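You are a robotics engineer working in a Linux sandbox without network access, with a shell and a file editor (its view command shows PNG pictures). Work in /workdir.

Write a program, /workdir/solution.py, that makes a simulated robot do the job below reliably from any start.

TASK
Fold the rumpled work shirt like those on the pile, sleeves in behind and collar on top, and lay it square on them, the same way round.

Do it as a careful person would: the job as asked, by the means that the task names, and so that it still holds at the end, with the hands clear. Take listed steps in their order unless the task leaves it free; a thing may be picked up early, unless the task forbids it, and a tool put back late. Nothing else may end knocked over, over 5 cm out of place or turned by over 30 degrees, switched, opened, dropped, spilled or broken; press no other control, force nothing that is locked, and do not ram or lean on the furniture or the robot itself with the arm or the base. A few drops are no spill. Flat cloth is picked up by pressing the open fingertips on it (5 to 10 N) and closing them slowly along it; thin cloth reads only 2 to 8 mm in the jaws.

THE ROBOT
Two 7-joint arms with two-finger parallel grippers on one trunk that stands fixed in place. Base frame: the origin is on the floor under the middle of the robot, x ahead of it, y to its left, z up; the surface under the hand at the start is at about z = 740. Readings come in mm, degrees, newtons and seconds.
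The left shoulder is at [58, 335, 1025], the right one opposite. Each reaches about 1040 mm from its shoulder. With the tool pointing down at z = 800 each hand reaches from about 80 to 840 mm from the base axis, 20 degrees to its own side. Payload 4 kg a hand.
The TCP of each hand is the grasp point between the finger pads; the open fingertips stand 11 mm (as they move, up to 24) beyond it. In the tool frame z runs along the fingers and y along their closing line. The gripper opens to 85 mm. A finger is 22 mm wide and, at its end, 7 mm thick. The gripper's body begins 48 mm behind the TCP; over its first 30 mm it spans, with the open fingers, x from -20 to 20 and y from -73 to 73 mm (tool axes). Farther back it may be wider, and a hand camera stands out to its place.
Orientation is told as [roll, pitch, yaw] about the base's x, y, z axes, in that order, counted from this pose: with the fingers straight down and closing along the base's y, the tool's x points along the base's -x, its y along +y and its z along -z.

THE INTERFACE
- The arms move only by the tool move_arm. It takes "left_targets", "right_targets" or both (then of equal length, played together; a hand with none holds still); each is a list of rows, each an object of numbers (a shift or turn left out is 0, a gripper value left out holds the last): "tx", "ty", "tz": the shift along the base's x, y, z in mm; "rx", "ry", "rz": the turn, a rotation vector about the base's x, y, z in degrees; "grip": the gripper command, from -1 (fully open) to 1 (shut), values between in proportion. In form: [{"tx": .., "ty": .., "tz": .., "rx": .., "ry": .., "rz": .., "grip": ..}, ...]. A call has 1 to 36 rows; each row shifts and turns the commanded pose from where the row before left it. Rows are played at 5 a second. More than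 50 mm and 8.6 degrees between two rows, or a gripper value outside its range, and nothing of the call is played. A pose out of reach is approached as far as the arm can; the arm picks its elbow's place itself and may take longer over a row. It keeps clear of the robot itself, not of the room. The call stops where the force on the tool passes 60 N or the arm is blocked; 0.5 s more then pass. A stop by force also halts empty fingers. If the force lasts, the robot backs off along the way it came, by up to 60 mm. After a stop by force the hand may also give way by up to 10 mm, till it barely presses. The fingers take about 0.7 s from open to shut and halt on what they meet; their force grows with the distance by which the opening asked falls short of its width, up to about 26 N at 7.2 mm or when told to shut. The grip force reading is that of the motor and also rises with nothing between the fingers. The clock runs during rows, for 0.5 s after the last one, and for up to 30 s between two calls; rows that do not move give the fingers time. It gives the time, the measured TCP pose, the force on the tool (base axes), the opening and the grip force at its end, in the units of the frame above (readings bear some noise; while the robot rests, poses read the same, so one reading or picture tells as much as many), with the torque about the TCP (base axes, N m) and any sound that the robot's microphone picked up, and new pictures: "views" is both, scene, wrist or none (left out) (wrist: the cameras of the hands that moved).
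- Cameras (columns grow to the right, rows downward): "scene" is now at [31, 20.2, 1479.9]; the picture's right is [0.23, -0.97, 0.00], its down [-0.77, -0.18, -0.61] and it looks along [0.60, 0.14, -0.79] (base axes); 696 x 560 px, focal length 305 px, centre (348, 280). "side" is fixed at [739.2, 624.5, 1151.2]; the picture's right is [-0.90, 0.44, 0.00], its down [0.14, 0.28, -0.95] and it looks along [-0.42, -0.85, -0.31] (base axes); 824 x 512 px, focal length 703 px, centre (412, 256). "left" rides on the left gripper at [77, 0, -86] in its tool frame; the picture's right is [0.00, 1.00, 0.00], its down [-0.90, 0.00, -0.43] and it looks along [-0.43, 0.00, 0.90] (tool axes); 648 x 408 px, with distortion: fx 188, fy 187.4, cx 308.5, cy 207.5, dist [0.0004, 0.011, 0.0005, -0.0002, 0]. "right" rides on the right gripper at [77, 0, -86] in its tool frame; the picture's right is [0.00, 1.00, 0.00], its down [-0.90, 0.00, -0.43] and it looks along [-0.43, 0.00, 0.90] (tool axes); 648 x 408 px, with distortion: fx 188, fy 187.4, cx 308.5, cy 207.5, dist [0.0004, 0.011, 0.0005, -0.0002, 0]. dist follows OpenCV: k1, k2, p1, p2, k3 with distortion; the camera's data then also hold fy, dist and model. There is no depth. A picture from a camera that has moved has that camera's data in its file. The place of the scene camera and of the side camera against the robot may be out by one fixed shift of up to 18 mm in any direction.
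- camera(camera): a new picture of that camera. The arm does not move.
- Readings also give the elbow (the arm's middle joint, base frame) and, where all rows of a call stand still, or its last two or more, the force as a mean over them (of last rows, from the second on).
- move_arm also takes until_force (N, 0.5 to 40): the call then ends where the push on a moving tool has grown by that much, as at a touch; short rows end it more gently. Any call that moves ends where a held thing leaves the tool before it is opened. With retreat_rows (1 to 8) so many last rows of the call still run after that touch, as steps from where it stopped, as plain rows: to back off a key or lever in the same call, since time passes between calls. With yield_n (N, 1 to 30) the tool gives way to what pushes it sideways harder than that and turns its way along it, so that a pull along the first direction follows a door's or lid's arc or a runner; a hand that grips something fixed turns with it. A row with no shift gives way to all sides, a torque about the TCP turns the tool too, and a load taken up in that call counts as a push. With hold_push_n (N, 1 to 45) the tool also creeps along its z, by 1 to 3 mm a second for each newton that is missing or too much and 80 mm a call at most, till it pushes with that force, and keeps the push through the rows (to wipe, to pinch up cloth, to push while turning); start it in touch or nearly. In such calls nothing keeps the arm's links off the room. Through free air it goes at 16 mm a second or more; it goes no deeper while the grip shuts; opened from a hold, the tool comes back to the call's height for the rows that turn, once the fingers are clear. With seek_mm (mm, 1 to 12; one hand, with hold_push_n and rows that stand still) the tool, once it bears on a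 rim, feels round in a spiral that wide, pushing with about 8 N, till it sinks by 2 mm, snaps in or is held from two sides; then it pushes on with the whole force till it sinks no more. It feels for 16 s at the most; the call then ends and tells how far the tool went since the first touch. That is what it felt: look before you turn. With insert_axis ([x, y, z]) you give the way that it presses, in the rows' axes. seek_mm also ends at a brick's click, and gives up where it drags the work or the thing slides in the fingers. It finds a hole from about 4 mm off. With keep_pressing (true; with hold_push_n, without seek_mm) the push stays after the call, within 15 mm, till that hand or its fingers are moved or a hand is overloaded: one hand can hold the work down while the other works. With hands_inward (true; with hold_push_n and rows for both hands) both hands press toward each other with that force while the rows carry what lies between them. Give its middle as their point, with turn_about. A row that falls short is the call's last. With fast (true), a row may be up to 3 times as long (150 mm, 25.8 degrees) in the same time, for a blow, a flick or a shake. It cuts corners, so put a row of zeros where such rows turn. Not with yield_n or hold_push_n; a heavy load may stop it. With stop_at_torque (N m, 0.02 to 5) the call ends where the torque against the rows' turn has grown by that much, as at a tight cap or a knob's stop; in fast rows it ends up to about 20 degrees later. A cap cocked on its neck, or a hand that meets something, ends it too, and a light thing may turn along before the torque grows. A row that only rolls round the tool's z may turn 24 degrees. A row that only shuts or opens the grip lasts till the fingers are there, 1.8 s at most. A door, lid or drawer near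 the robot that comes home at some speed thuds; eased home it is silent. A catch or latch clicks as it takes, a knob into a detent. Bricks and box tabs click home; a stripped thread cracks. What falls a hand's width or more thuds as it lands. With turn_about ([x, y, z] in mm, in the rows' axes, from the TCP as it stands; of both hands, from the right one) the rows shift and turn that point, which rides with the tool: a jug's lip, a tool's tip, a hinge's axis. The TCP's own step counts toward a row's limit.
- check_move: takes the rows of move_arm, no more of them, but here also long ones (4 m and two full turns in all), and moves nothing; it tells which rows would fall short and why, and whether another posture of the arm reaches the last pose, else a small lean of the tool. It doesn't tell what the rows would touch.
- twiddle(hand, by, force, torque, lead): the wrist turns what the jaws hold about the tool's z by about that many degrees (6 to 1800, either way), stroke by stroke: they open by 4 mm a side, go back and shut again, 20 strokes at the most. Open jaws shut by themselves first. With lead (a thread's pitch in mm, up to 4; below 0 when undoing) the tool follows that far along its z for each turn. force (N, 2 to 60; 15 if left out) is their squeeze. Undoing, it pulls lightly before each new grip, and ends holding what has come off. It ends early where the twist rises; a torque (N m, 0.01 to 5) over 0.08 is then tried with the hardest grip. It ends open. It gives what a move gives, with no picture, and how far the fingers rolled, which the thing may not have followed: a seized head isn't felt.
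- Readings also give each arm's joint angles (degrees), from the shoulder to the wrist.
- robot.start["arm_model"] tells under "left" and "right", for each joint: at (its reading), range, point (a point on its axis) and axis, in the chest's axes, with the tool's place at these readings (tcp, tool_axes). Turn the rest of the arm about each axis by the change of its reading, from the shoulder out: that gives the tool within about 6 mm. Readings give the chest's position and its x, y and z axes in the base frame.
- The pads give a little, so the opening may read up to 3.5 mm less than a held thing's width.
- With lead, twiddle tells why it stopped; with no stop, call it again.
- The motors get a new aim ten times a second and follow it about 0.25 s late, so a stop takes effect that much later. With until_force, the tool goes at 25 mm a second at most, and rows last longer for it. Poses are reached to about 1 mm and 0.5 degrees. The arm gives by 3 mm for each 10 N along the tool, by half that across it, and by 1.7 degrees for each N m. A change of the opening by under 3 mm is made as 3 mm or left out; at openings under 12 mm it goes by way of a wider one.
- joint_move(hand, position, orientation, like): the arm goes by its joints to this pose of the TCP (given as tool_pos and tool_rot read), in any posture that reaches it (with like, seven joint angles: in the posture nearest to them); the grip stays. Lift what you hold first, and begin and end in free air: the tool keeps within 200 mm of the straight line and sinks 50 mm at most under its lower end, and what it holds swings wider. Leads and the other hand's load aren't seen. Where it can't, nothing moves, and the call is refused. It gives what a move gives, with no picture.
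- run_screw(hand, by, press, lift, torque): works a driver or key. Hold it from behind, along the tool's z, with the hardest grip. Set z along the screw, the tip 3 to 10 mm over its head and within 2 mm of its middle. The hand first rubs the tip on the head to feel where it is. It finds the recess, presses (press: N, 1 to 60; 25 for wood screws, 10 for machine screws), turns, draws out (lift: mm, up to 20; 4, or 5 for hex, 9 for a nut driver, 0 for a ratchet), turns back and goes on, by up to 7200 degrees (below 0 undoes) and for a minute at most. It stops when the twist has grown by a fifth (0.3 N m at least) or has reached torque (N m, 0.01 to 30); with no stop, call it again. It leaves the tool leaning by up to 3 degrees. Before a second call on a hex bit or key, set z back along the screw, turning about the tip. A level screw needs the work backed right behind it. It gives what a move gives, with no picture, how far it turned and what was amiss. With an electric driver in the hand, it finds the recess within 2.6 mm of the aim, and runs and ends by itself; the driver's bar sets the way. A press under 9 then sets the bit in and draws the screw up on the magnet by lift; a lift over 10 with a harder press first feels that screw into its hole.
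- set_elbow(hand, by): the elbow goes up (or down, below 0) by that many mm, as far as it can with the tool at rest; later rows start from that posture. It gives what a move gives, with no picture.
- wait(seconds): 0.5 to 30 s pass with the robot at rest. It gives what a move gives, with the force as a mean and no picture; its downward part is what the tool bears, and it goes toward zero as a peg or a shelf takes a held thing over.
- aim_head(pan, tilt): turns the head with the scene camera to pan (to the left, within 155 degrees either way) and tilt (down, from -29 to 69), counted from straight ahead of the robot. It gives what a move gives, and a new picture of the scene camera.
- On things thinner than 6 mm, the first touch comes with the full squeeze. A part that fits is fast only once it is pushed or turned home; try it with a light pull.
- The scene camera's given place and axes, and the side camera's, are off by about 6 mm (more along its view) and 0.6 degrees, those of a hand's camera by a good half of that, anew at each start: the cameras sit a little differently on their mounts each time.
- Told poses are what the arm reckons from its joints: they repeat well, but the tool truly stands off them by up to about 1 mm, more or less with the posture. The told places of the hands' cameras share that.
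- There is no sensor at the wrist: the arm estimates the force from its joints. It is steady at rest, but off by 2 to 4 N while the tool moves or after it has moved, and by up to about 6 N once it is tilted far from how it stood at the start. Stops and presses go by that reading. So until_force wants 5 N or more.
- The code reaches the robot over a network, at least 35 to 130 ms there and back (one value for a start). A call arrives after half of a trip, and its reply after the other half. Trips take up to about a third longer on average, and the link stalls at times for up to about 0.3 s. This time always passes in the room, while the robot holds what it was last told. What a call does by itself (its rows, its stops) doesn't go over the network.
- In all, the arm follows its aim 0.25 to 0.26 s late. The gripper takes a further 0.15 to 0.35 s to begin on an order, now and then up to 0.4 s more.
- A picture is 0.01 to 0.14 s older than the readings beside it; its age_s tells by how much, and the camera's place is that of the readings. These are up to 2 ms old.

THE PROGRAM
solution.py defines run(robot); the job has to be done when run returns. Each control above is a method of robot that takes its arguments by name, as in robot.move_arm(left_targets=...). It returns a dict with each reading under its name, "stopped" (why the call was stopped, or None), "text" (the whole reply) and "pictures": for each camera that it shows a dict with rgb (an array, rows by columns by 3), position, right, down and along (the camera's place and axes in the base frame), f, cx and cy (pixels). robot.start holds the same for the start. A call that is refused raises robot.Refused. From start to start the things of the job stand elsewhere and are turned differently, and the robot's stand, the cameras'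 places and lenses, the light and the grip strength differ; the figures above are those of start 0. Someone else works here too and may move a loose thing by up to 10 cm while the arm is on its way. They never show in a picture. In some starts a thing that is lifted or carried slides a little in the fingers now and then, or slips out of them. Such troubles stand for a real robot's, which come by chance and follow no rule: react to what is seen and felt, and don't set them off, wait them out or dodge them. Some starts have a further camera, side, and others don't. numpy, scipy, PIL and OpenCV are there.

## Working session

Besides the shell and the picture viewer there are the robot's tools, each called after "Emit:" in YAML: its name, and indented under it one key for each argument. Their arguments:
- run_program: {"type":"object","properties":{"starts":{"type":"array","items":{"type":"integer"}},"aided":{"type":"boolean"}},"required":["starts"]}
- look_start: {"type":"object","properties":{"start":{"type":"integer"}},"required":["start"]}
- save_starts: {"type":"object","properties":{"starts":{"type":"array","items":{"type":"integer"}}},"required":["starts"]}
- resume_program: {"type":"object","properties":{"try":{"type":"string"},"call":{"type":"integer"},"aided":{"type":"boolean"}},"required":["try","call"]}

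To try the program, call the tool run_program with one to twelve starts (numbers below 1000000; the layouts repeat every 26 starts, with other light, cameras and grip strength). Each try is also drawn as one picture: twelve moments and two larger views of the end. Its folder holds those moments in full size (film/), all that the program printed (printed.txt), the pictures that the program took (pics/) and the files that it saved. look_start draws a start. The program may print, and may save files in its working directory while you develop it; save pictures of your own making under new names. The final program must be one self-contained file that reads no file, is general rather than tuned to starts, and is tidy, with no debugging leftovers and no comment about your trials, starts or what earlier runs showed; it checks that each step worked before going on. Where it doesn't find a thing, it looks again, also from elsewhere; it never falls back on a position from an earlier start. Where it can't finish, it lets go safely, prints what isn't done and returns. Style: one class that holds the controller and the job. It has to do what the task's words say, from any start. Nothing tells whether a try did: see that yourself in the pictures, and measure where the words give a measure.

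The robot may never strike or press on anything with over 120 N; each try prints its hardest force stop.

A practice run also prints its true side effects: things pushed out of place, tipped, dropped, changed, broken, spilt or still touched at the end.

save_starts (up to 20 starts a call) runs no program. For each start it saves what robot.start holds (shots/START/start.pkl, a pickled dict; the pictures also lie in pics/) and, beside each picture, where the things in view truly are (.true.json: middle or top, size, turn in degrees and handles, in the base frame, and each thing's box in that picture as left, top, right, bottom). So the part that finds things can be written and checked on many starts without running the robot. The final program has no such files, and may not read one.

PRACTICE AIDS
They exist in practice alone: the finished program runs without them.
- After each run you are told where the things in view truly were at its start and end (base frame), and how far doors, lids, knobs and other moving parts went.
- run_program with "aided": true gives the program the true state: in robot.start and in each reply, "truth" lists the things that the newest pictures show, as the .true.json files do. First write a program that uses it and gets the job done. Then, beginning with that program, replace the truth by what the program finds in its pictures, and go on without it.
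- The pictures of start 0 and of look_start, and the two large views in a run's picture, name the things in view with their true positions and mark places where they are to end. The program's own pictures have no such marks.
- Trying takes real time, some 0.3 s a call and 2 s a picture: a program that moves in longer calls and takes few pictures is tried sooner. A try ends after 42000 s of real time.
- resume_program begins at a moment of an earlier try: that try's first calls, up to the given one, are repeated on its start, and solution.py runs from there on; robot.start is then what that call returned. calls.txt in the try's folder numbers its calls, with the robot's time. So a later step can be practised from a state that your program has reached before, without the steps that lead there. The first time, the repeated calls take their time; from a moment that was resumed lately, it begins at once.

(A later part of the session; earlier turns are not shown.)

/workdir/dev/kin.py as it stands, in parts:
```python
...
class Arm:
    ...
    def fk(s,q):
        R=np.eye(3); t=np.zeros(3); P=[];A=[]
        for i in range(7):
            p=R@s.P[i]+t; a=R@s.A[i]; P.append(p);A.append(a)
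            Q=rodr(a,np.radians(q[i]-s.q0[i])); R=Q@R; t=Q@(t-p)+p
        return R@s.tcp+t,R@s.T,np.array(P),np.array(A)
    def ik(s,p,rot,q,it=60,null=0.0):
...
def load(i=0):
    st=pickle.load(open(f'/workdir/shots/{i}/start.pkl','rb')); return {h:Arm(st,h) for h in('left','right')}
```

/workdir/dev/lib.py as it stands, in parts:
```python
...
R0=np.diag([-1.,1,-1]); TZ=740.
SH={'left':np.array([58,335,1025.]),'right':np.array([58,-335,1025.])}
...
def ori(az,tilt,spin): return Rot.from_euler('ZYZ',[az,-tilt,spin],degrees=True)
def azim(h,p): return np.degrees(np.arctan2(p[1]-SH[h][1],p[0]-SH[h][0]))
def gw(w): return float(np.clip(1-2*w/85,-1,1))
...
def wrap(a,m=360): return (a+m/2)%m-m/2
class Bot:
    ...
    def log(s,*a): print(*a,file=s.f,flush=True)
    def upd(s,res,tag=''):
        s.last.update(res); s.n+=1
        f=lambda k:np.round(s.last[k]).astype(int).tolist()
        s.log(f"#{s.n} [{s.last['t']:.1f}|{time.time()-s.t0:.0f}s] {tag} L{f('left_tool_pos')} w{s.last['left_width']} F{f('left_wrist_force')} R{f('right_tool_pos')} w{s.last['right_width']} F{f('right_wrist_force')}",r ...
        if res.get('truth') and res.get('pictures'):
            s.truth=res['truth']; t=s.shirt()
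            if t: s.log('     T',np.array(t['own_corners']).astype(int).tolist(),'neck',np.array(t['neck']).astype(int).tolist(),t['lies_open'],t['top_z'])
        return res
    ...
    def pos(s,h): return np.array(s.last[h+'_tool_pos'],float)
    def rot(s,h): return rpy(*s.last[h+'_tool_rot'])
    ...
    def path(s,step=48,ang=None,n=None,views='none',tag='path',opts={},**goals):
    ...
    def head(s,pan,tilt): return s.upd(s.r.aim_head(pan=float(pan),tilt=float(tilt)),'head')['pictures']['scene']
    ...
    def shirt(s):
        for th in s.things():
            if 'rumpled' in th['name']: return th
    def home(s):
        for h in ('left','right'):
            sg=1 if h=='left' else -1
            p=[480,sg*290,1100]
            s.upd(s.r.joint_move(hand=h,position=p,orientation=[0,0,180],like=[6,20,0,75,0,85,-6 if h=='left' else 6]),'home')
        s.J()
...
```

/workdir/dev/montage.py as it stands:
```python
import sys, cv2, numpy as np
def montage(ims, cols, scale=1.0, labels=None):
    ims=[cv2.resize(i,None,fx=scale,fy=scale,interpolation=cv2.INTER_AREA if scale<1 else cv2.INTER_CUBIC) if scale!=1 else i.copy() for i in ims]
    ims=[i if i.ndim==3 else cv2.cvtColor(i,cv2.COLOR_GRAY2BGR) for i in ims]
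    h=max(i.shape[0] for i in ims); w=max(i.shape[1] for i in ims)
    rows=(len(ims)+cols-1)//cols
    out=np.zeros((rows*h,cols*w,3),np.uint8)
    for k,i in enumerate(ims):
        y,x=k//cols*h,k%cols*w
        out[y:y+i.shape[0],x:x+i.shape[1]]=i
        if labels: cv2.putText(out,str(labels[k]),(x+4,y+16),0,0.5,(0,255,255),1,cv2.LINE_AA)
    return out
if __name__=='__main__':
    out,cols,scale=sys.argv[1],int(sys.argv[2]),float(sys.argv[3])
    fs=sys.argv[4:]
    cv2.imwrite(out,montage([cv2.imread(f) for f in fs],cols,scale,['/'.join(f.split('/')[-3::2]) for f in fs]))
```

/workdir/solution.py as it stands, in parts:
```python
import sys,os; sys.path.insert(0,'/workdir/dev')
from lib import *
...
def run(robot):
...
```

```bash
cd /workdir; ls runs | tail -6; cat runs/005_start0/log.txt; for s in 9 14 15 17 23; do echo == $s; grep -v -e home -e ' J ' -e 'cam side' runs/005_start$s/log.txt | tail -n +4 | uniq | cut -c1-200; done
```

```text
005_start0
005_start14
005_start15
005_start17
005_start23
005_start9
#1 [8.8|16s] home L[480, 290, 1100] w85.1 F[2, 0, 1] R[449, -99, 1047] w85.1 F[-1, 0, 0] 
#2 [16.7|30s] home L[480, 290, 1100] w85.1 F[1, 1, 1] R[480, -290, 1100] w85.1 F[0, 0, -1] 
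     J [2.9, 15.1, -3.2, 78.9, 0.8, 86.1, -6.1] [10.0, 14.9, 6.3, 79.1, -1.5, 86.1, -3.7]
#3 [17.7|32s] go(2) L[480, 380, 1149] w85.1 F[0, -1, 0] R[480, -290, 1100] w85.1 F[0, -1, 0] 
#4 [19.0|36s] head L[480, 380, 1150] w85.1 F[0, -1, 0] R[480, -290, 1100] w85.1 F[0, -1, 0] 
     T [[593, 115, 795], [513, 74, 741], [569, 113, 741], [622, -19, 741]] neck [598, 65, 744] 0.13 873.0
#5 [20.5|39s] path(4) L[480, 380, 1150] w85.1 F[0, 0, 0] R[621, -14, 915] w50.4 F[0, -1, 1] 
#6 [24.4|179s] pinch(12) L[480, 380, 1150] w85.1 F[0, 0, 0] R[620, -13, 767] w3.2 F[0, -2, 4] 
#7 [28.5|315s] path(12) L[480, 380, 1150] w85.1 F[0, 0, 0] R[594, 48, 1747] w3.2 F[0, -1, 1] 
     T [[693, 90, 1254], [584, 48, 1027], [609, 166, 1111], [617, 63, 1749]] neck [701, 84, 1448] 0.08 1779.0
     J [-7.4, 0.4, 1.8, 90.5, -3.3, 69.2, 10.1] [35.0, 28.4, -3.7, 1.1, 3.2, 45.7, -0.2]
#8 [28.5|319s] cam side L[480, 380, 1150] w85.1 F[0, 0, 0] R[594, 48, 1747] w3.2 F[0, -1, 1] 
     T [[692, 90, 1253], [581, 47, 1028], [607, 163, 1110], [617, 63, 1749]] neck [698, 82, 1447] 0.08 1779.0
L 722.0 1
#9 [34.7|487s] path(23) L[480, 380, 1150] w85.1 F[0, -2, -1] R[594, -249, 1014] w2.9 F[0, 0, -1] 
     T [[672, 92, 742], [613, 272, 742], [560, 334, 757], [594, -250, 986]] neck [676, 0, 756] 0.24 1012.0
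#10 [35.9|529s] go(3) L[614, 301, 950] w85.1 F[-2, 1, 1] R[594, -250, 1014] w2.9 F[-2, 1, 1] 
     T [[672, 92, 742], [613, 272, 742], [560, 334, 757], [594, -251, 987]] neck [676, -1, 757] 0.24 1012.0
#11 [37.2|572s] path(1) L[612, 263, 913] w50.4 F[-1, 0, 0] R[595, -249, 1014] w2.9 F[-1, 0, 1] 
#12 [46.2|971s] pinch(12) L[615, 261, 770] w8.7 F[2, -2, 8] R[595, -250, 1014] w2.9 F[-1, 0, 0] 
#13 [49.0|1068s] path(10) L[592, 408, 1347] w6.5 F[0, -30, 1] R[593, -307, 1349] w2.9 F[0, 28, 0] 
     T [[659, 138, 1048], [643, 413, 1211], [595, 445, 1262], [620, -300, 1338]] neck [671, 115, 1333] 0.18 1363.0
     J [-2.2, -4.1, 7.2, 81.1, -3.0, 46.0, 2.3] [9.5, -5.1, 7.1, 82.3, -0.5, 44.7, 0.8]
#14 [49.0|1072s] cam side L[592, 408, 1347] w6.5 F[0, -30, 1] R[593, -307, 1349] w2.9 F[0, 28, 0] 
     T [[649, 140, 1046], [646, 416, 1211], [594, 445, 1261], [620, -300, 1338]] neck [671, 115, 1332] 0.18 1363.0
== 9
#5 [21.7|41s] path(4) L[480, 379, 1150] w85.1 F[0, 0, 0] R[571, -54, 915] w50.4 F[0, -2, 0] 
#6 [23.2|73s] go(4) L[480, 380, 1150] w85.1 F[0, 0, 0] R[572, -55, 767] w50.4 F[-2, -1, 2] 
#7 [27.4|254s] pinch L[480, 380, 1150] w85.1 F[0, 0, 0] R[573, -51, 768] w3.2 F[-2, 3, 7] 
#8 [30.9|370s] path(12) L[480, 380, 1150] w85.1 F[1, 1, 0] R[576, 47, 1745] w3.2 F[-1, -1, -3] 
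     T [[623, 2, 1250], [540, 117, 1035], [574, 73, 1126], [598, 62, 1748]] neck [670, 0, 1454] 0.09 1777.0
     T [[626, 4, 1250], [543, 127, 1035], [581, 77, 1126], [597, 61, 1748]] neck [667, 2, 1454] 0.09 1777.0
L 715.0 1
#10 [36.3|523s] path(23) L[480, 380, 1150] w85.1 F[0, 0, 0] R[576, -250, 1004] w3.2 F[-2, 0, -2] 
     T [[620, 108, 741], [521, 335, 742], [568, 306, 750], [576, -250, 978]] neck [621, -40, 742] 0.26 1002.0
#11 [38.3|585s] go(3) L[521, 367, 951] w85.1 F[-1, -1, -1] R[576, -250, 1005] w3.2 F[-2, 0, -2] 
     T [[620, 108, 741], [521, 335, 742], [568, 306, 750], [576, -251, 978]] neck [621, -40, 742] 0.26 1002.0
#12 [40.4|647s] path(1) L[521, 324, 912] w50.4 F[-2, -1, 0] R[576, -250, 1005] w3.2 F[-2, -1, -2] 
#13 [41.8|700s] go(4) L[521, 325, 767] w50.4 F[-2, 0, 4] R[576, -250, 1005] w3.2 F[-1, 0, -2] 
#14 [50.8|1031s] pinch L[523, 325, 770] w6.4 F[1, -3, 8] R[576, -250, 1005] w3.2 F[-2, 0, -2] 
#15 [53.5|1106s] path(10) L[574, 421, 1348] w7.2 F[1, -12, -1] R[577, -320, 1350] w3.5 F[0, 13, -2] 
     T [[624, 141, 1065], [628, 438, 1274], [652, 257, 1006], [597, -320, 1333]] neck [638, -81, 1119] 0.16 1364.0
     T [[611, 141, 1066], [628, 438, 1274], [652, 253, 1006], [597, -321, 1333]] neck [632, -79, 1121] 0.15 1365.0
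== 14
#5 [22.4|42s] path(4) L[481, 379, 1150] w85.2 F[-1, 1, -2] R[655, 1, 916] w50.5 F[0, 1, 0] 
#6 [25.5|152s] pinch(10) L[481, 379, 1150] w85.2 F[-1, 0, -2] R[656, 5, 768] w3.5 F[0, 2, 4] 
#7 [30.1|318s] path(12) L[481, 379, 1150] w85.2 F[0, -2, -1] R[616, 48, 1727] w3.5 F[-1, 0, -4]  right hand out of reach, approached as far as the arm can: row 12 (row 12: joint 4 at its end (1 is at 
     T [[711, 43, 1236], [569, 81, 1019], [619, 71, 1110], [637, 61, 1729]] neck [707, 22, 1435] 0.08 1758.0
     T [[708, 42, 1236], [561, 82, 1020], [616, 72, 1110], [637, 61, 1729]] neck [705, 22, 1435] 0.09 1758.0
L 730.0 1
#9 [34.3|440s] path(23) L[481, 379, 1150] w85.2 F[0, -1, 0] R[616, 228, 1523] w3.5 F[-1, 0, -3]  right hand out of reach, approached as far as the arm can: row 7 (row 7: joint 4 at its end (1 is at th
     T [[705, 228, 1019], [565, 258, 801], [614, 246, 891], [634, 243, 1515]] neck [706, 213, 1217] 0.09 1547.0
#10 [36.4|503s] go(3) L[564, 290, 951] w85.2 F[0, -1, -1] R[616, 228, 1522] w3.5 F[-2, 0, -3] 
     T [[717, 216, 1021], [566, 195, 802], [637, 218, 891], [633, 244, 1514]] neck [721, 218, 1219] 0.09 1547.0
#11 [37.7|549s] path(1) L[565, 247, 914] w50.5 F[-3, 2, 0] R[616, 228, 1522] w3.5 F[0, 0, -3] 
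#12 [40.6|645s] pinch(10) L[565, 248, 765] w0.0 F[-1, -1, 2] R[616, 228, 1523] w3.5 F[-1, 0, -3] 
#13 [44.3|809s] path(11) L[618, 407, 1352] w0.0 F[-1, -26, -3] R[617, -307, 1347] w4.5 F[-1, 27, -1] 
     T [[627, -58, 939], [730, 311, 1002], [704, 394, 1215], [635, -308, 1331]] neck [671, 35, 1223] 0.21 1368.0
     T [[660, -78, 948], [757, 321, 1043], [673, 390, 1205], [635, -308, 1331]] neck [654, 35, 1222] 0.19 1369.0
== 15
#5 [20.7|39s] go(4) L[480, 380, 1150] w85.2 F[-2, -1, 1] R[458, 57, 950] w50.4 F[0, -1, 1] 
#6 [24.9|203s] path(6) L[480, 380, 1150] w85.2 F[-1, -1, 2] R[458, 57, 864] w3.6 F[0, 0, 1] 
#7 [27.9|306s] path(11) L[480, 380, 1150] w85.2 F[-2, 3, 2] R[457, 49, 1751] w3.2 F[-5, -1, 2] 
     T [[542, 80, 1638], [539, 28, 1393], [461, -3, 1156], [492, 165, 1363]] neck [509, 77, 1255] 0.08 1794.0
     T [[543, 82, 1637], [538, 27, 1392], [459, -1, 1156], [493, 159, 1361]] neck [508, 76, 1255] 0.08 1792.0
L 594.0 2
#9 [33.8|470s] path(26) L[480, 380, 1150] w85.2 F[-2, -1, 1] R[459, -249, 898] w3.2 F[-1, 1, 0] 
     T [[489, -177, 742], [524, 24, 741], [446, 182, 741], [428, 135, 791]] neck [468, 205, 743] 0.22 887.0
#10 [35.0|508s] go(3) L[445, 211, 949] w85.2 F[0, -1, -2] R[459, -249, 898] w3.2 F[0, 1, 0] 
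     T [[489, -177, 742], [524, 24, 741], [446, 182, 741], [428, 135, 791]] neck [468, 205, 743] 0.22 887.0
#11 [36.2|547s] path(1) L[446, 174, 914] w50.4 F[0, 0, 2] R[459, -248, 898] w3.2 F[0, 0, 0] 
#12 [45.0|951s] pinch(12) L[450, 169, 772] w6.8 F[1, -1, 15] R[459, -249, 898] w3.2 F[0, 0, 0] 
#13 [47.6|1044s] path(10) L[452, 322, 1282] w3.2 F[-2, -23, -2] R[448, -263, 1295] w3.6 F[-3, 19, 1] stopped in row 10 (left hand): the arm was blocked; the commanded pose is now the measured one
     T [[505, -254, 1134], [432, -111, 965], [464, 291, 1071], [544, -51, 982]] neck [489, 248, 1131] 0.16 1305.0
     T [[507, -261, 1135], [429, -114, 985], [465, 278, 1079], [546, -55, 1007]] neck [491, 244, 1145] 0.17 1306.0
== 17
#5 [20.7|39s] path(5) L[480, 380, 1151] w85.1 F[4, -2, 0] R[539, 142, 916] w50.5 F[0, -1, 0] 
#6 [22.0|77s] go(4) L[480, 380, 1151] w85.1 F[4, -1, 0] R[542, 141, 773] w50.5 F[0, 0, 7] 
#7 [25.9|309s] pinch L[480, 380, 1151] w85.1 F[4, -1, 0] R[541, 142, 773] w2.6 F[-3, 1, 7] 
#8 [29.2|421s] path(12) L[480, 380, 1151] w85.1 F[1, -1, 0] R[447, 49, 1747] w2.6 F[0, 0, 2] 
     T [[466, 101, 1407], [500, 132, 1178], [504, 51, 1181], [481, 18, 1579]] neck [455, 86, 1412] 0.09 1767.0
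     T [[464, 99, 1405], [498, 141, 1175], [508, 49, 1178], [483, 20, 1577]] neck [457, 84, 1410] 0.09 1766.0
L 575.0 1
#10 [35.2|605s] path(26) L[480, 380, 1151] w85.1 F[2, -1, 1] R[445, -250, 899] w2.6 F[-1, 1, -1] 
     T [[417, 43, 750], [507, 278, 742], [471, 226, 741], [386, -246, 745]] neck [411, 27, 750] 0.25 902.0
#11 [36.3|649s] go(3) L[507, 307, 950] w85.1 F[3, 0, 1] R[445, -250, 898] w2.6 F[-2, 2, -2] 
     T [[417, 43, 750], [507, 278, 742], [471, 226, 741], [382, -251, 745]] neck [411, 27, 750] 0.25 902.0
#12 [37.6|705s] path(1) L[506, 269, 914] w50.5 F[1, 1, -1] R[445, -250, 898] w2.6 F[0, 2, -1] 
#13 [38.9|763s] go(4) L[508, 268, 766] w50.5 F[0, -2, -1] R[445, -250, 898] w2.6 F[0, 2, 0] 
#14 [43.1|910s] pinch L[509, 266, 768] w4.0 F[1, -2, 8] R[445, -250, 898] w2.6 F[0, 2, -1] 
#15 [45.6|992s] path(10) L[444, 410, 1345] w5.0 F[2, -35, 0] R[443, -309, 1350] w4.0 F[0, 35, -1] 
     T [[416, 21, 1170], [462, 414, 1339], [506, 122, 974], [421, -315, 1173]] neck [464, -159, 1043] 0.14 1361.0
     T [[410, 23, 1173], [462, 414, 1339], [500, 123, 973], [419, -315, 1174]] neck [460, -165, 1043] 0.14 1362.0
== 23
#5 [20.7|39s] path(6) L[480, 380, 1150] w85.1 F[-1, 1, 2] R[619, 106, 916] w50.4 F[0, -1, 0] 
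#6 [24.1|219s] pinch(10) L[480, 380, 1150] w85.1 F[-1, 0, 1] R[618, 107, 774] w3.6 F[-3, 0, 8] 
#7 [27.8|353s] path(12) L[480, 380, 1150] w85.1 F[0, 0, -1] R[528, 49, 1744] w3.2 F[-1, -1, -7] 
     T [[553, 88, 1442], [606, 123, 1170], [572, 22, 1173], [553, 8, 1578]] neck [524, 53, 1413] 0.09 1765.0
     T [[554, 88, 1442], [607, 126, 1170], [572, 23, 1174], [556, 12, 1577]] neck [524, 55, 1414] 0.09 1765.0
L 580.0 1
#9 [33.6|529s] path(26) L[480, 380, 1150] w85.1 F[0, 0, 1] R[528, -250, 900] w3.2 F[2, 2, -1] 
     T [[499, 4, 752], [587, 267, 742], [546, 198, 741], [467, -263, 749]] neck [475, -1, 741] 0.26 904.0
#10 [35.5|596s] go(3) L[587, 297, 951] w85.1 F[0, 0, -1] R[528, -250, 900] w3.2 F[0, 1, -1] 
     T [[499, 4, 752], [587, 267, 742], [546, 198, 741], [473, -256, 748]] neck [475, -1, 741] 0.26 904.0
#11 [37.5|668s] path(1) L[587, 256, 912] w50.4 F[1, 0, 0] R[528, -250, 900] w3.2 F[1, 0, -2] 
#12 [45.2|957s] pinch(10) L[588, 255, 768] w6.8 F[1, -2, 4] R[528, -250, 900] w3.2 F[0, 1, -2] 
#13 [48.0|1051s] path(10) L[527, 406, 1348] w6.5 F[-1, -36, -2] R[526, -302, 1350] w4.8 F[0, 36, -5] 
     T [[508, 29, 1163], [541, 410, 1340], [545, 126, 966], [503, -306, 1176]] neck [521, -164, 1044] 0.14 1366.0
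     T [[520, 26, 1160], [541, 410, 1340], [544, 125, 965], [501, -306, 1176]] neck [524, -161, 1043] 0.13 1366.0
```

```bash
cd /workdir; cat > dev/pics.py <<'EOF'
# usage: pics.py out cols scale cam crop(x0,y0,x1,y1|-) run...   : all pictures of a camera (after start) in the runs
import sys,glob,cv2; sys.path.insert(0,'/workdir/dev')
from montage import montage
out,cols,scale,cam,crop=sys.argv[1:6]
ims=[];lab=[]
for r in sys.argv[6:]:
    for f in sorted(glob.glob(f'/workdir/runs/{r}/pics/*_{cam}.png') if '/' not in r else glob.glob('/workdir/runs/'+r.replace('/','/pics/')+'*.png')):
        if '/000_' in f: continue
        im=cv2.imread(f)
        if crop!='-': x0,y0,x1,y1=map(int,crop.split(',')); im=im[y0:y1,x0:x1]
        ims.append(im); lab.append(f.split('/')[3].replace('_start','/')+' '+f.split('/')[-1][:-4])
cv2.imwrite('/workdir/view/'+out+'.png',montage(ims,int(cols),float(scale),lab))
EOF
python3 - <<'EOF'
import sys,glob,cv2; sys.path.insert(0,'dev')
from montage import montage
ims=[];lab=[]
for s in (0,9,15,17):
    for f in sorted(glob.glob(f'runs/005_start{s}/pics/*scene.png'))[2:]:
        ims.append(cv2.imread(f)[100:560,100:620]); lab.append(f[5:])
cv2.imwrite('view/a.png',montage(ims,3,1.0,lab))
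EOF
python3 dev/pics.py b 3 0.9 left - '005_start*'
```

```text
(no output)
```

View /workdir/view/a.png

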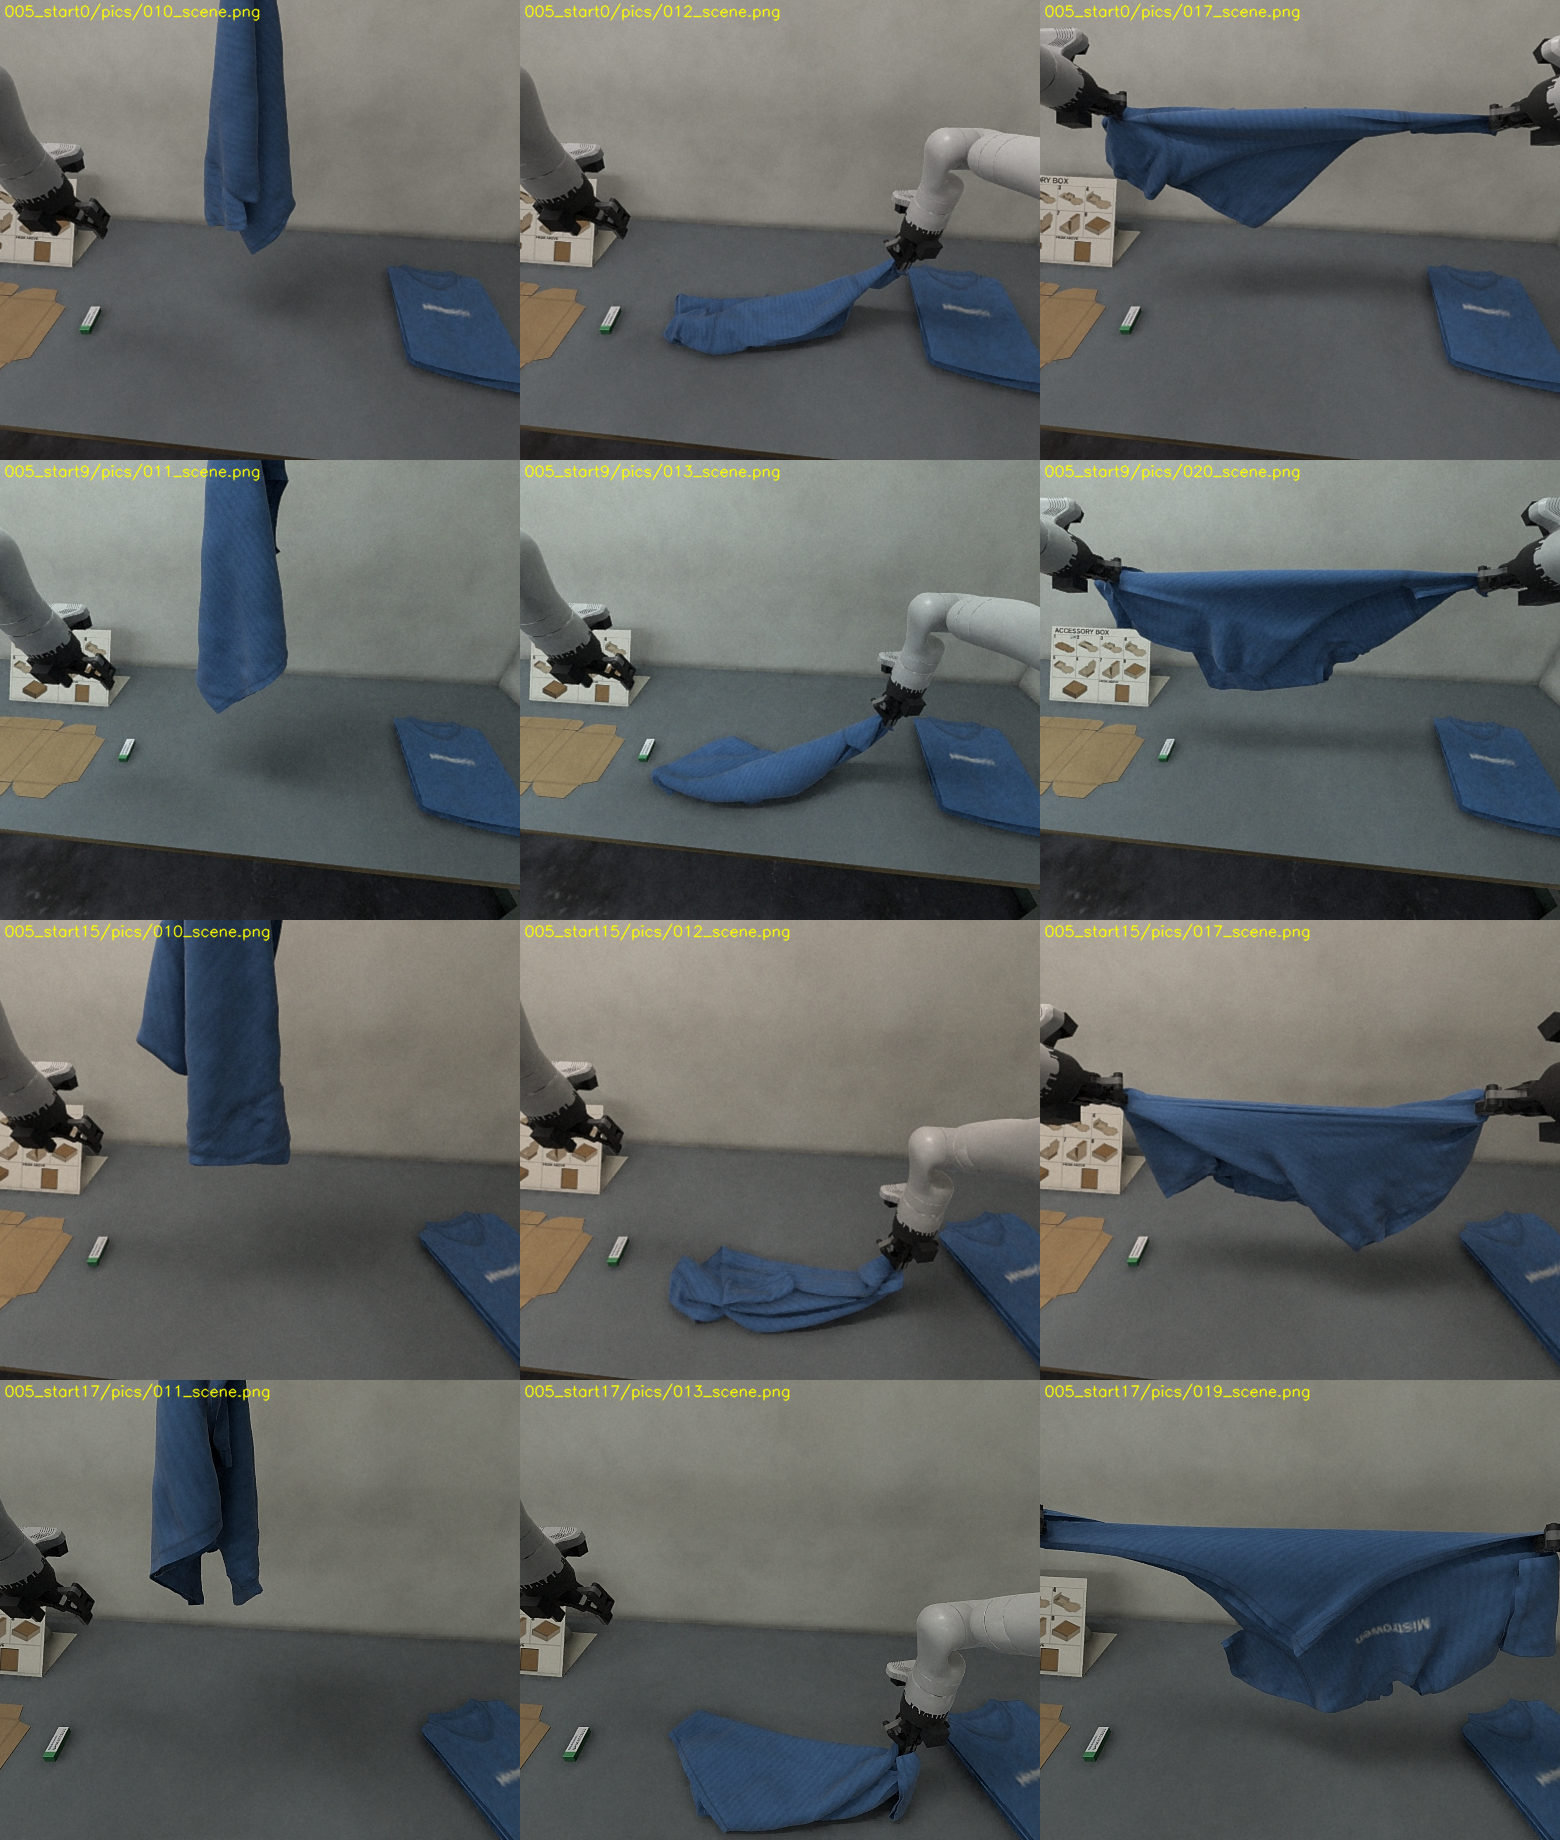

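View /workdir/view/b.png

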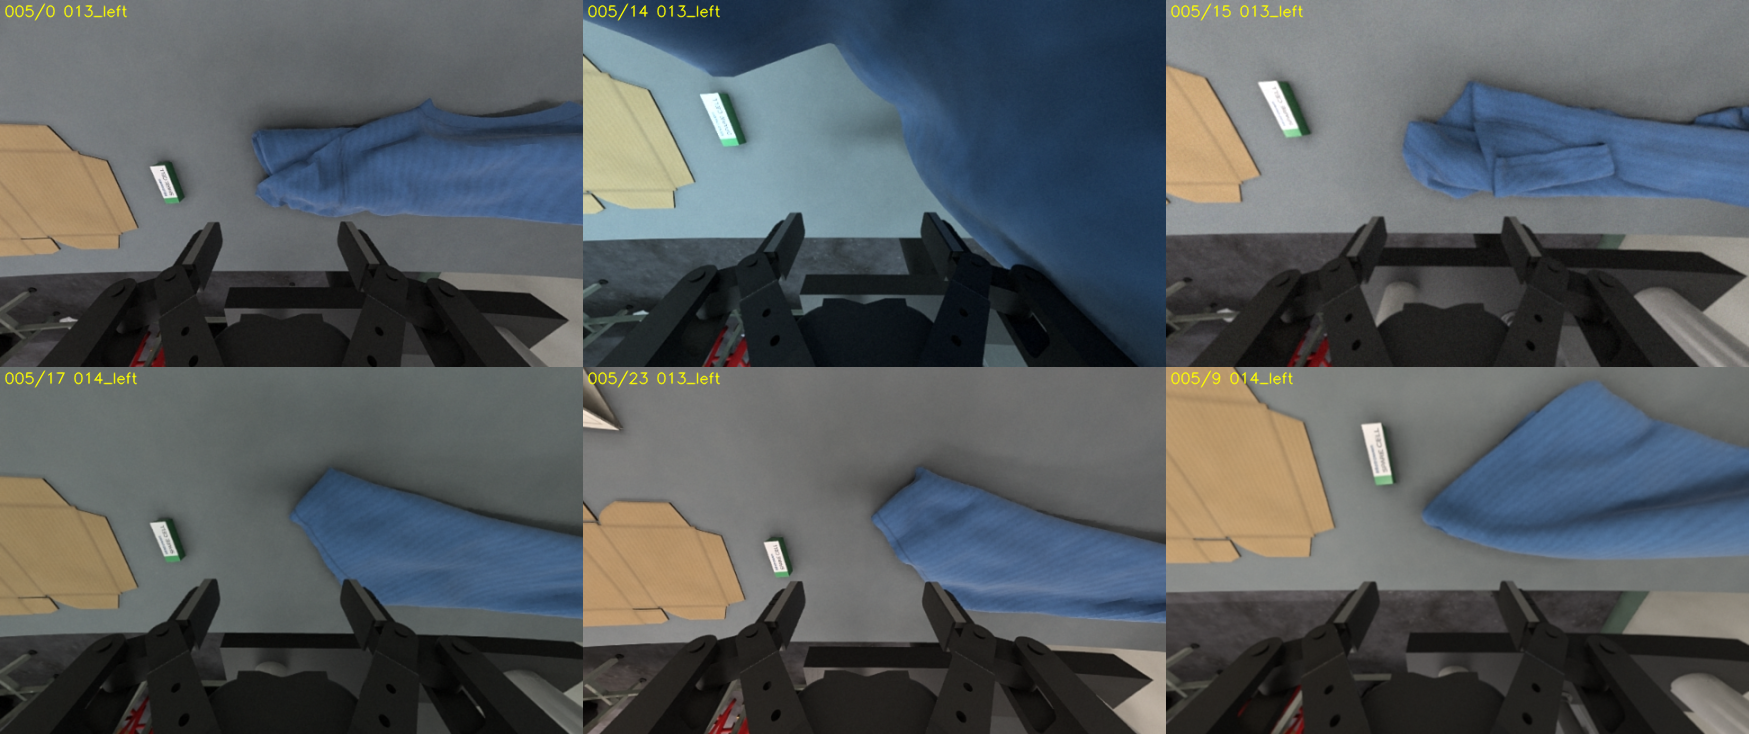

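```bash
cd /workdir; python3 - <<'EOF'
import sys,glob,cv2; sys.path.insert(0,'dev')
from montage import montage
ims=[];lab=[]
for s in (17,23,14,15):
    f=sorted(glob.glob(f'runs/005_start{s}/pics/*scene.png'))[-1]
    im=cv2.imread(f)[140:460,40:660]
    ims.append(cv2.convertScaleAbs(im,alpha=1.6)); lab.append(f[5:])
cv2.imwrite('view/a.png',montage(ims,2,1.55,lab))
EOF
python3 dev/pics.py b 4 0.55 side - '005_start*'
```

```text
(no output)
```

View /workdir/view/a.png

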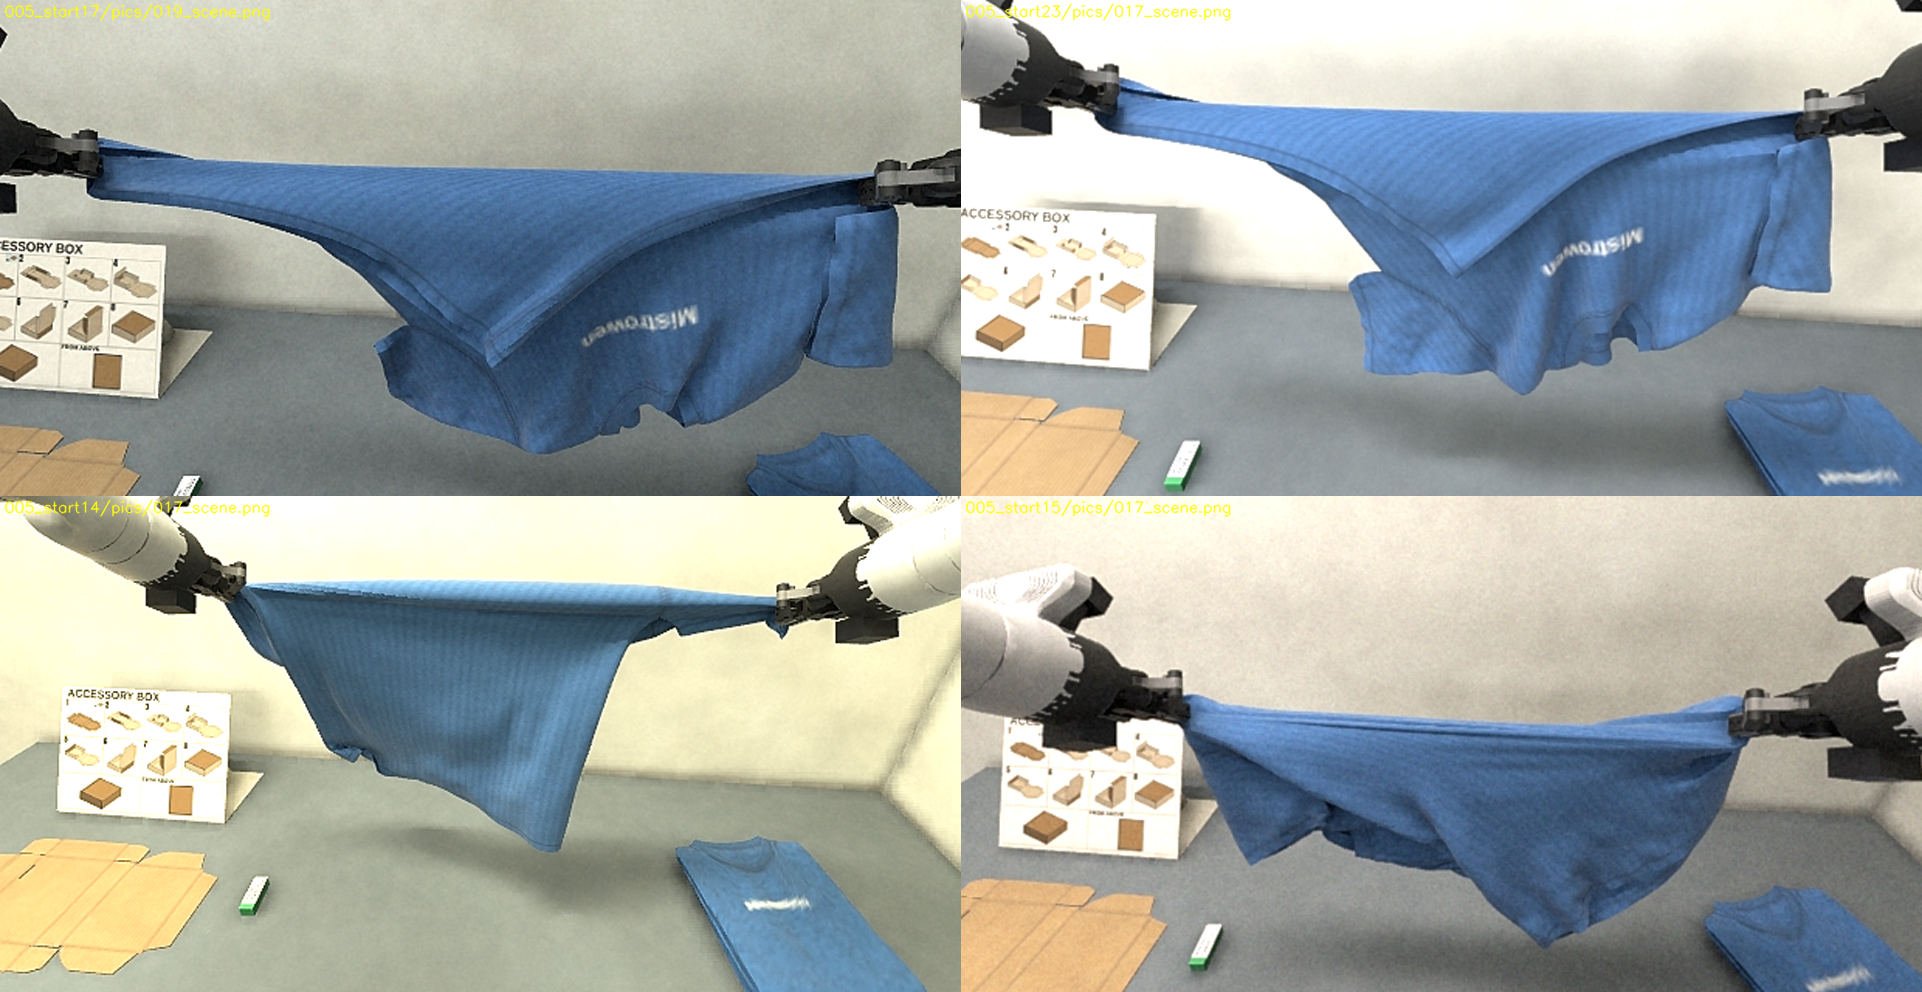

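```bash
cd /workdir
cat >> dev/lib.py <<'EOF'
def planar(d,z,t):
    t=np.radians(t); a=d-310*np.sin(t); b=z+310*np.cos(t); r=np.hypot(a,b)
    if r>728 or r<250: return None
    q4=np.degrees(np.arccos((r*r-421**2-314.4**2)/(2*421*314.4)))
    q2=np.degrees(np.arctan2(a,b)-np.arccos((r*r+421**2-314.4**2)/(2*421*r)))
    return q2,q4,180-np.degrees(t)-q2-q4
def tilt_for(h,p):
    d=np.hypot(*(np.array(p[:2])-SH[h][:2]))
    for t in range(0,130,2):
        q=planar(d,p[2]-1025,t)
        if q and q[1]>25 and abs(q[2])<105: return float(t)
    return float(np.degrees(np.arctan2(d,1025-p[2])))
def pose(h,p,yaw,tmin=0):
    """yaw: heading of the tool if it stood upright"""
    az=azim(h,p); return ori(az,max(tmin,tilt_for(h,p)),yaw-az)
def yaw_for(h,p,closing):
    az=azim(h,p); return az+180+wrap(closing-90-az-180,180)
def unit(v): v=np.array(v,float); return v/np.linalg.norm(v)
def ang(v): return float(np.degrees(np.arctan2(v[1],v[0])))
def P(x,y,z): return np.array([x,y,z],float)
class Bot2(Bot):
    yaw={'left':180.,'right':180.}
    def tips(s,h):
        return s.pos(h)+s.rot(h).apply([0,0,-1])*22
    def carry(s,step=48,views='none',tag='carry',opts={},**ways):
        """ways: hand -> list of (finger tip point, yaw or None, grip or None, min rows)"""
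        goals={h:[] for h in ways}; cur={h:s.tips(h) for h in ways}
        for k in range(len(next(iter(ways.values())))):
            w={h:(tuple(ways[h][k])+(None,)*4)[:4] if isinstance(ways[h][k],tuple) else (ways[h][k],None,None,None) for h in ways}
            tgt={h:cur[h] if w[h][0] is None else np.array(w[h][0],float) for h in ways}
            yw={h:s.yaw[h] if w[h][1] is None else w[h][1] for h in ways}
            m=max(max(1,w[h][3] or 1,int(np.ceil(np.linalg.norm(tgt[h]-cur[h])/(step*.97))),int(np.ceil(abs(yw[h]-s.yaw[h])/(8 if step<=50 else 19)))) for h in ways)
            for h in ways:
                for i in range(1,m+1):
                    q=cur[h]+(tgt[h]-cur[h])*i/m; r=pose(h,q+[0,0,22],s.yaw[h]+(yw[h]-s.yaw[h])*i/m)
                    goals[h].append((q-r.apply([0,0,-1])*22,r,w[h][2]))
                cur[h]=tgt[h]; s.yaw[h]=yw[h]
        return s.path(step=49.5 if step<=50 else 148,ang=8.5 if step<=50 else 25,views=views,tag=tag,opts=opts,**goals)
    def pinch(s,w=40,thick=2,lift=60,z=TZ,**g):
        """g: hand -> (xy, closing azimuth)"""
        over={};way={}
        for h,(p,c) in g.items():
            y=yaw_for(h,p,c); q=P(p[0],p[1],z+thick)
            over[h]=[(q+[0,0,110],y,gw(w))]
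            way[h]=[q+[0,0,12],(q+[0,0,-1.5],None,None,2),(None,None,1),q+[0,0,lift]]
        s.carry(step=110,tag='over',**over)
        s.carry(tag='pinch',**way)
    def release(s,*hands,w=40,up=120):
        s.carry(tag='release',**{h:[(None,None,gw(w)),s.tips(h)+[0,0,up]] for h in hands})
    def corners(s): return np.array(s.shirt()['own_corners'],float)
EOF
cat > solution.py <<'EOF'
import sys,os; sys.path.insert(0,'/workdir/dev')
from lib import *
def park(b,yc):
    b.carry(step=130,left=[(P(470,yc+330,1200),180,-1)],right=[(P(470,yc-330,1200),180,-1)],views='both',tag='park')
def grab(b,i,j,inset=12):
    oc=b.corners(); c=np.array(b.shirt()['centre'])
    if oc[i][1]<oc[j][1]: i,j=j,i
    g={}
    for h,k in (('left',i),('right',j)):
        d=unit((oc[k]-c)[:2]); g[h]=(oc[k][:2]-d*inset,ang(d))
    b.pinch(**g); return i,j
def lay(b,yc,span,L,x0,sgn,dz=(0,0),view=True):
    # hang over x0, then lay toward sgn
    def at(x,z): return P(x,yc+span/2,z+dz[0]),P(x,yc-span/2,z+dz[1])
    a=at(x0,TZ+L+50); yw=[yaw_for(h,p,0) for h,p in zip(('left','right'),a)]
    b.carry(step=80,left=[(a[0],)],right=[(a[1],)],views='scene' if view else 'none',tag='hang')
    pts=[at(x0+sgn*30,TZ+L-10),at(x0+sgn*(L*.75),TZ+L*.3)]
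    e=[P(x0+sgn*(L+20+dz[0]),yc+span/2,TZ+12),P(x0+sgn*(L+20+dz[1]),yc-span/2,TZ+12)]
    b.carry(left=[p[0] for p in pts]+[e[0]],right=[p[1] for p in pts]+[e[1]],tag='lay')
    b.release('left','right')
def run(robot):
    b=Bot2(robot); b.home()
    T=b.shirt(); c=np.array(T['centre']); k=[0,7,13,15,17,11].index(b.start)
    yc=60; edge={0:310,7:210,13:210,15:260,17:210,11:210}[b.start]; xc=edge+300
    b.carry(step=110,left=[P(470,400,1200)])
    b.head(5,42)
    n=np.array(T['neck'])-c; a=np.arctan2(n[1],n[0])+np.radians(84)
    p=c+np.array([np.cos(a),np.sin(a),0])*95
    b.pinch(right=(p,np.degrees(a)),w=50,thick=6)
    b.carry(step=90,right=[P(xc,yc+270,TZ+660)],tag='lift')
    b.carry(right=[P(xc,yc+250,TZ+570),P(xc,yc-250,TZ+120),P(xc,yc-310,TZ+20)],tag='line')
    b.release('right'); park(b,yc)
    if k<4:
        grab(b,0,1)
        if k%2==0: lay(b,yc,410,540,edge+590,-1)
        else: lay(b,yc,410,540,edge+30,1)
        park(b,yc)
        if k<2:
            grab(b,2,3)
            lay(b,yc,610,510,edge+(570 if k==0 else 40),-1 if k==0 else 1)
        else:
            i,j=grab(b,0,3) if k==2 else grab(b,1,2)
            lay(b,yc,480,530,edge+40,1,dz=(90*(i>1),90*(j>1)))
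        park(b,yc)
    else:
        i,j=grab(b,0,3)
        lay(b,yc,480,530,edge+40 if k==4 else edge+650,1 if k==4 else -1,dz=(90*(i>1),90*(j>1)))
        park(b,yc)
    b.upd(robot.wait(seconds=2),'wait');b.upd(robot.wait(seconds=2),'wait')
EOF
cat > dev/mock.py <<'EOF'
"""kinematic stand-in for the robot, to catch coding errors before a slow run"""
import sys,pickle,json,os,numpy as np
sys.path.insert(0,'/workdir/dev'); sys.path.insert(0,'/workdir')
from scipy.spatial.transform import Rotation as Rot
import kin
class Refused(Exception): pass
class Mock:
    Refused=Refused
    def __init__(s,i):
        s.start=pickle.load(open(f'/workdir/shots/{i}/start.pkl','rb'))
        s.start['truth']=json.load(open(f'/workdir/shots/{i}/pics/000_scene.true.json'))['things']
        s.st=dict(s.start); s.arm=kin.load(i); s.q={h:np.array(s.start[h+'_joint angles']) for h in s.arm}
    def out(s,dt,text='',pics=True):
        s.st['t']+=dt; s.st['text']=text
        for h in s.arm:
            p,R,P,_=s.arm[h].fk(s.q[h]); s.st[h+'_tool_pos']=p.round(1).tolist(); s.st[h+'_tool_rot']=Rot.from_matrix(R@kin.R0.T).as_euler('xyz',degrees=True).tolist()
            s.st[h+'_joint angles']=s.q[h].round(0).tolist(); s.st[h+'_elbow']=P[3].tolist()
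        r=dict(s.st)
        if not pics: r['pictures']={}
        return r
    def joint_move(s,hand,position,orientation,like):
        s.q[hand],e,a=s.arm[hand].ik(np.array(position,float),Rot.from_euler('xyz',orientation,degrees=True),like); return s.out(8,pics=False)
    def move_arm(s,left_targets=None,right_targets=None,views='none',fast=False,**kw):
        text='';n=0
        if left_targets and right_targets: assert len(left_targets)==len(right_targets)
        for h,rows in (('left',left_targets),('right',right_targets)):
            if not rows: continue
            assert 1<=len(rows)<=36; n=len(rows)
            p=np.array(s.st[h+'_tool_pos']); r=Rot.from_euler('xyz',s.st[h+'_tool_rot'],degrees=True)
            for k,row in enumerate(rows):
                d=np.array([row.get(a,0) for a in('tx','ty','tz')]); w=np.array([row.get(a,0) for a in('rx','ry','rz')])
                assert np.linalg.norm(d)<=(150 if fast else 50) and np.linalg.norm(w)<=(25.8 if fast else 8.6),(k,row)
                assert -1<=row.get('grip',0)<=1
                p=p+d; r=Rot.from_rotvec(w,degrees=True)*r
                s.q[h],e,a=s.arm[h].ik(p,r,s.q[h])
                if e>3 or a>2: text+=f'{h} out of reach row {k} {e:.0f} {a:.0f} {s.q[h].round()}\n'
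                if 'grip' in row: s.st[h+'_width']=max(4,(1-row['grip'])*42.5)
        return s.out(n*.2+.6,text,views not in('none',None))
    def aim_head(s,pan,tilt): return s.out(1)
    def camera(s,camera): return s.out(.1)
    def wait(s,seconds): return s.out(seconds,pics=False)
if __name__=='__main__':
    import solution
    for i in map(int,sys.argv[1:]):
        d=f'/tmp/mock_start{i}'; os.makedirs(d,exist_ok=True); os.chdir(d)
        if os.path.exists('log.txt'): os.remove('log.txt')
        m=Mock(i); solution.run(m); print(i,'t',m.st['t']); os.system("grep reach log.txt | cut -c1-260")
EOF
python3 dev/mock.py 0 7 13 15 17 11
```

```text
#14 [44.4|0s] lay(25) L[348, 384, 769] w4 F[0, 0, 0] R[240, -145, 774] w4 F[0, 0, 0]  left out of reach row 18 3 0 [ -39.   39.  -78.  145.   71.   43. -124.] left out of reach row 19 38 3 [ -41.   45.  -86.  145.   78.   50. -133.] left out of reach row 20 74
#14 [43.8|0s] lay(26) L[310, 300, 774] w4 F[0, 0, 0] R[275, -75, 801] w4 F[0, 0, 0]  right out of reach row 21 20 2 [ -12.   58.  -86.  145.   81.   61. -128.] right out of reach row 22 57 6 [ -12.   58.  -86.  145.   87.   61. -133.] right out of reach row 23
0 t 63.99999999999999
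7 t 64.0
13 t 66.80000000000001
15 t 63.99999999999999
17 t 50.199999999999996
11 t 51.2
```

```bash
cd /workdir; python3 - <<'EOF'
s=open('dev/lib.py').read()
s=s.replace("if r>728 or r<250: return None","if r>728 or r<285: return None")
s=s.replace("for t in range(0,130,2):","for t in sorted(range(-40,130,2),key=abs):")
s=s.replace("max(tmin,tilt_for(h,p))","tilt_for(h,p)")
open('dev/lib.py','w').write(s)
EOF
python3 dev/mock.py 0 7 13 15 17 11
```

```text
0 t 63.99999999999999
7 t 64.0
13 t 65.0
15 t 63.99999999999999
17 t 50.199999999999996
11 t 49.800000000000004
```

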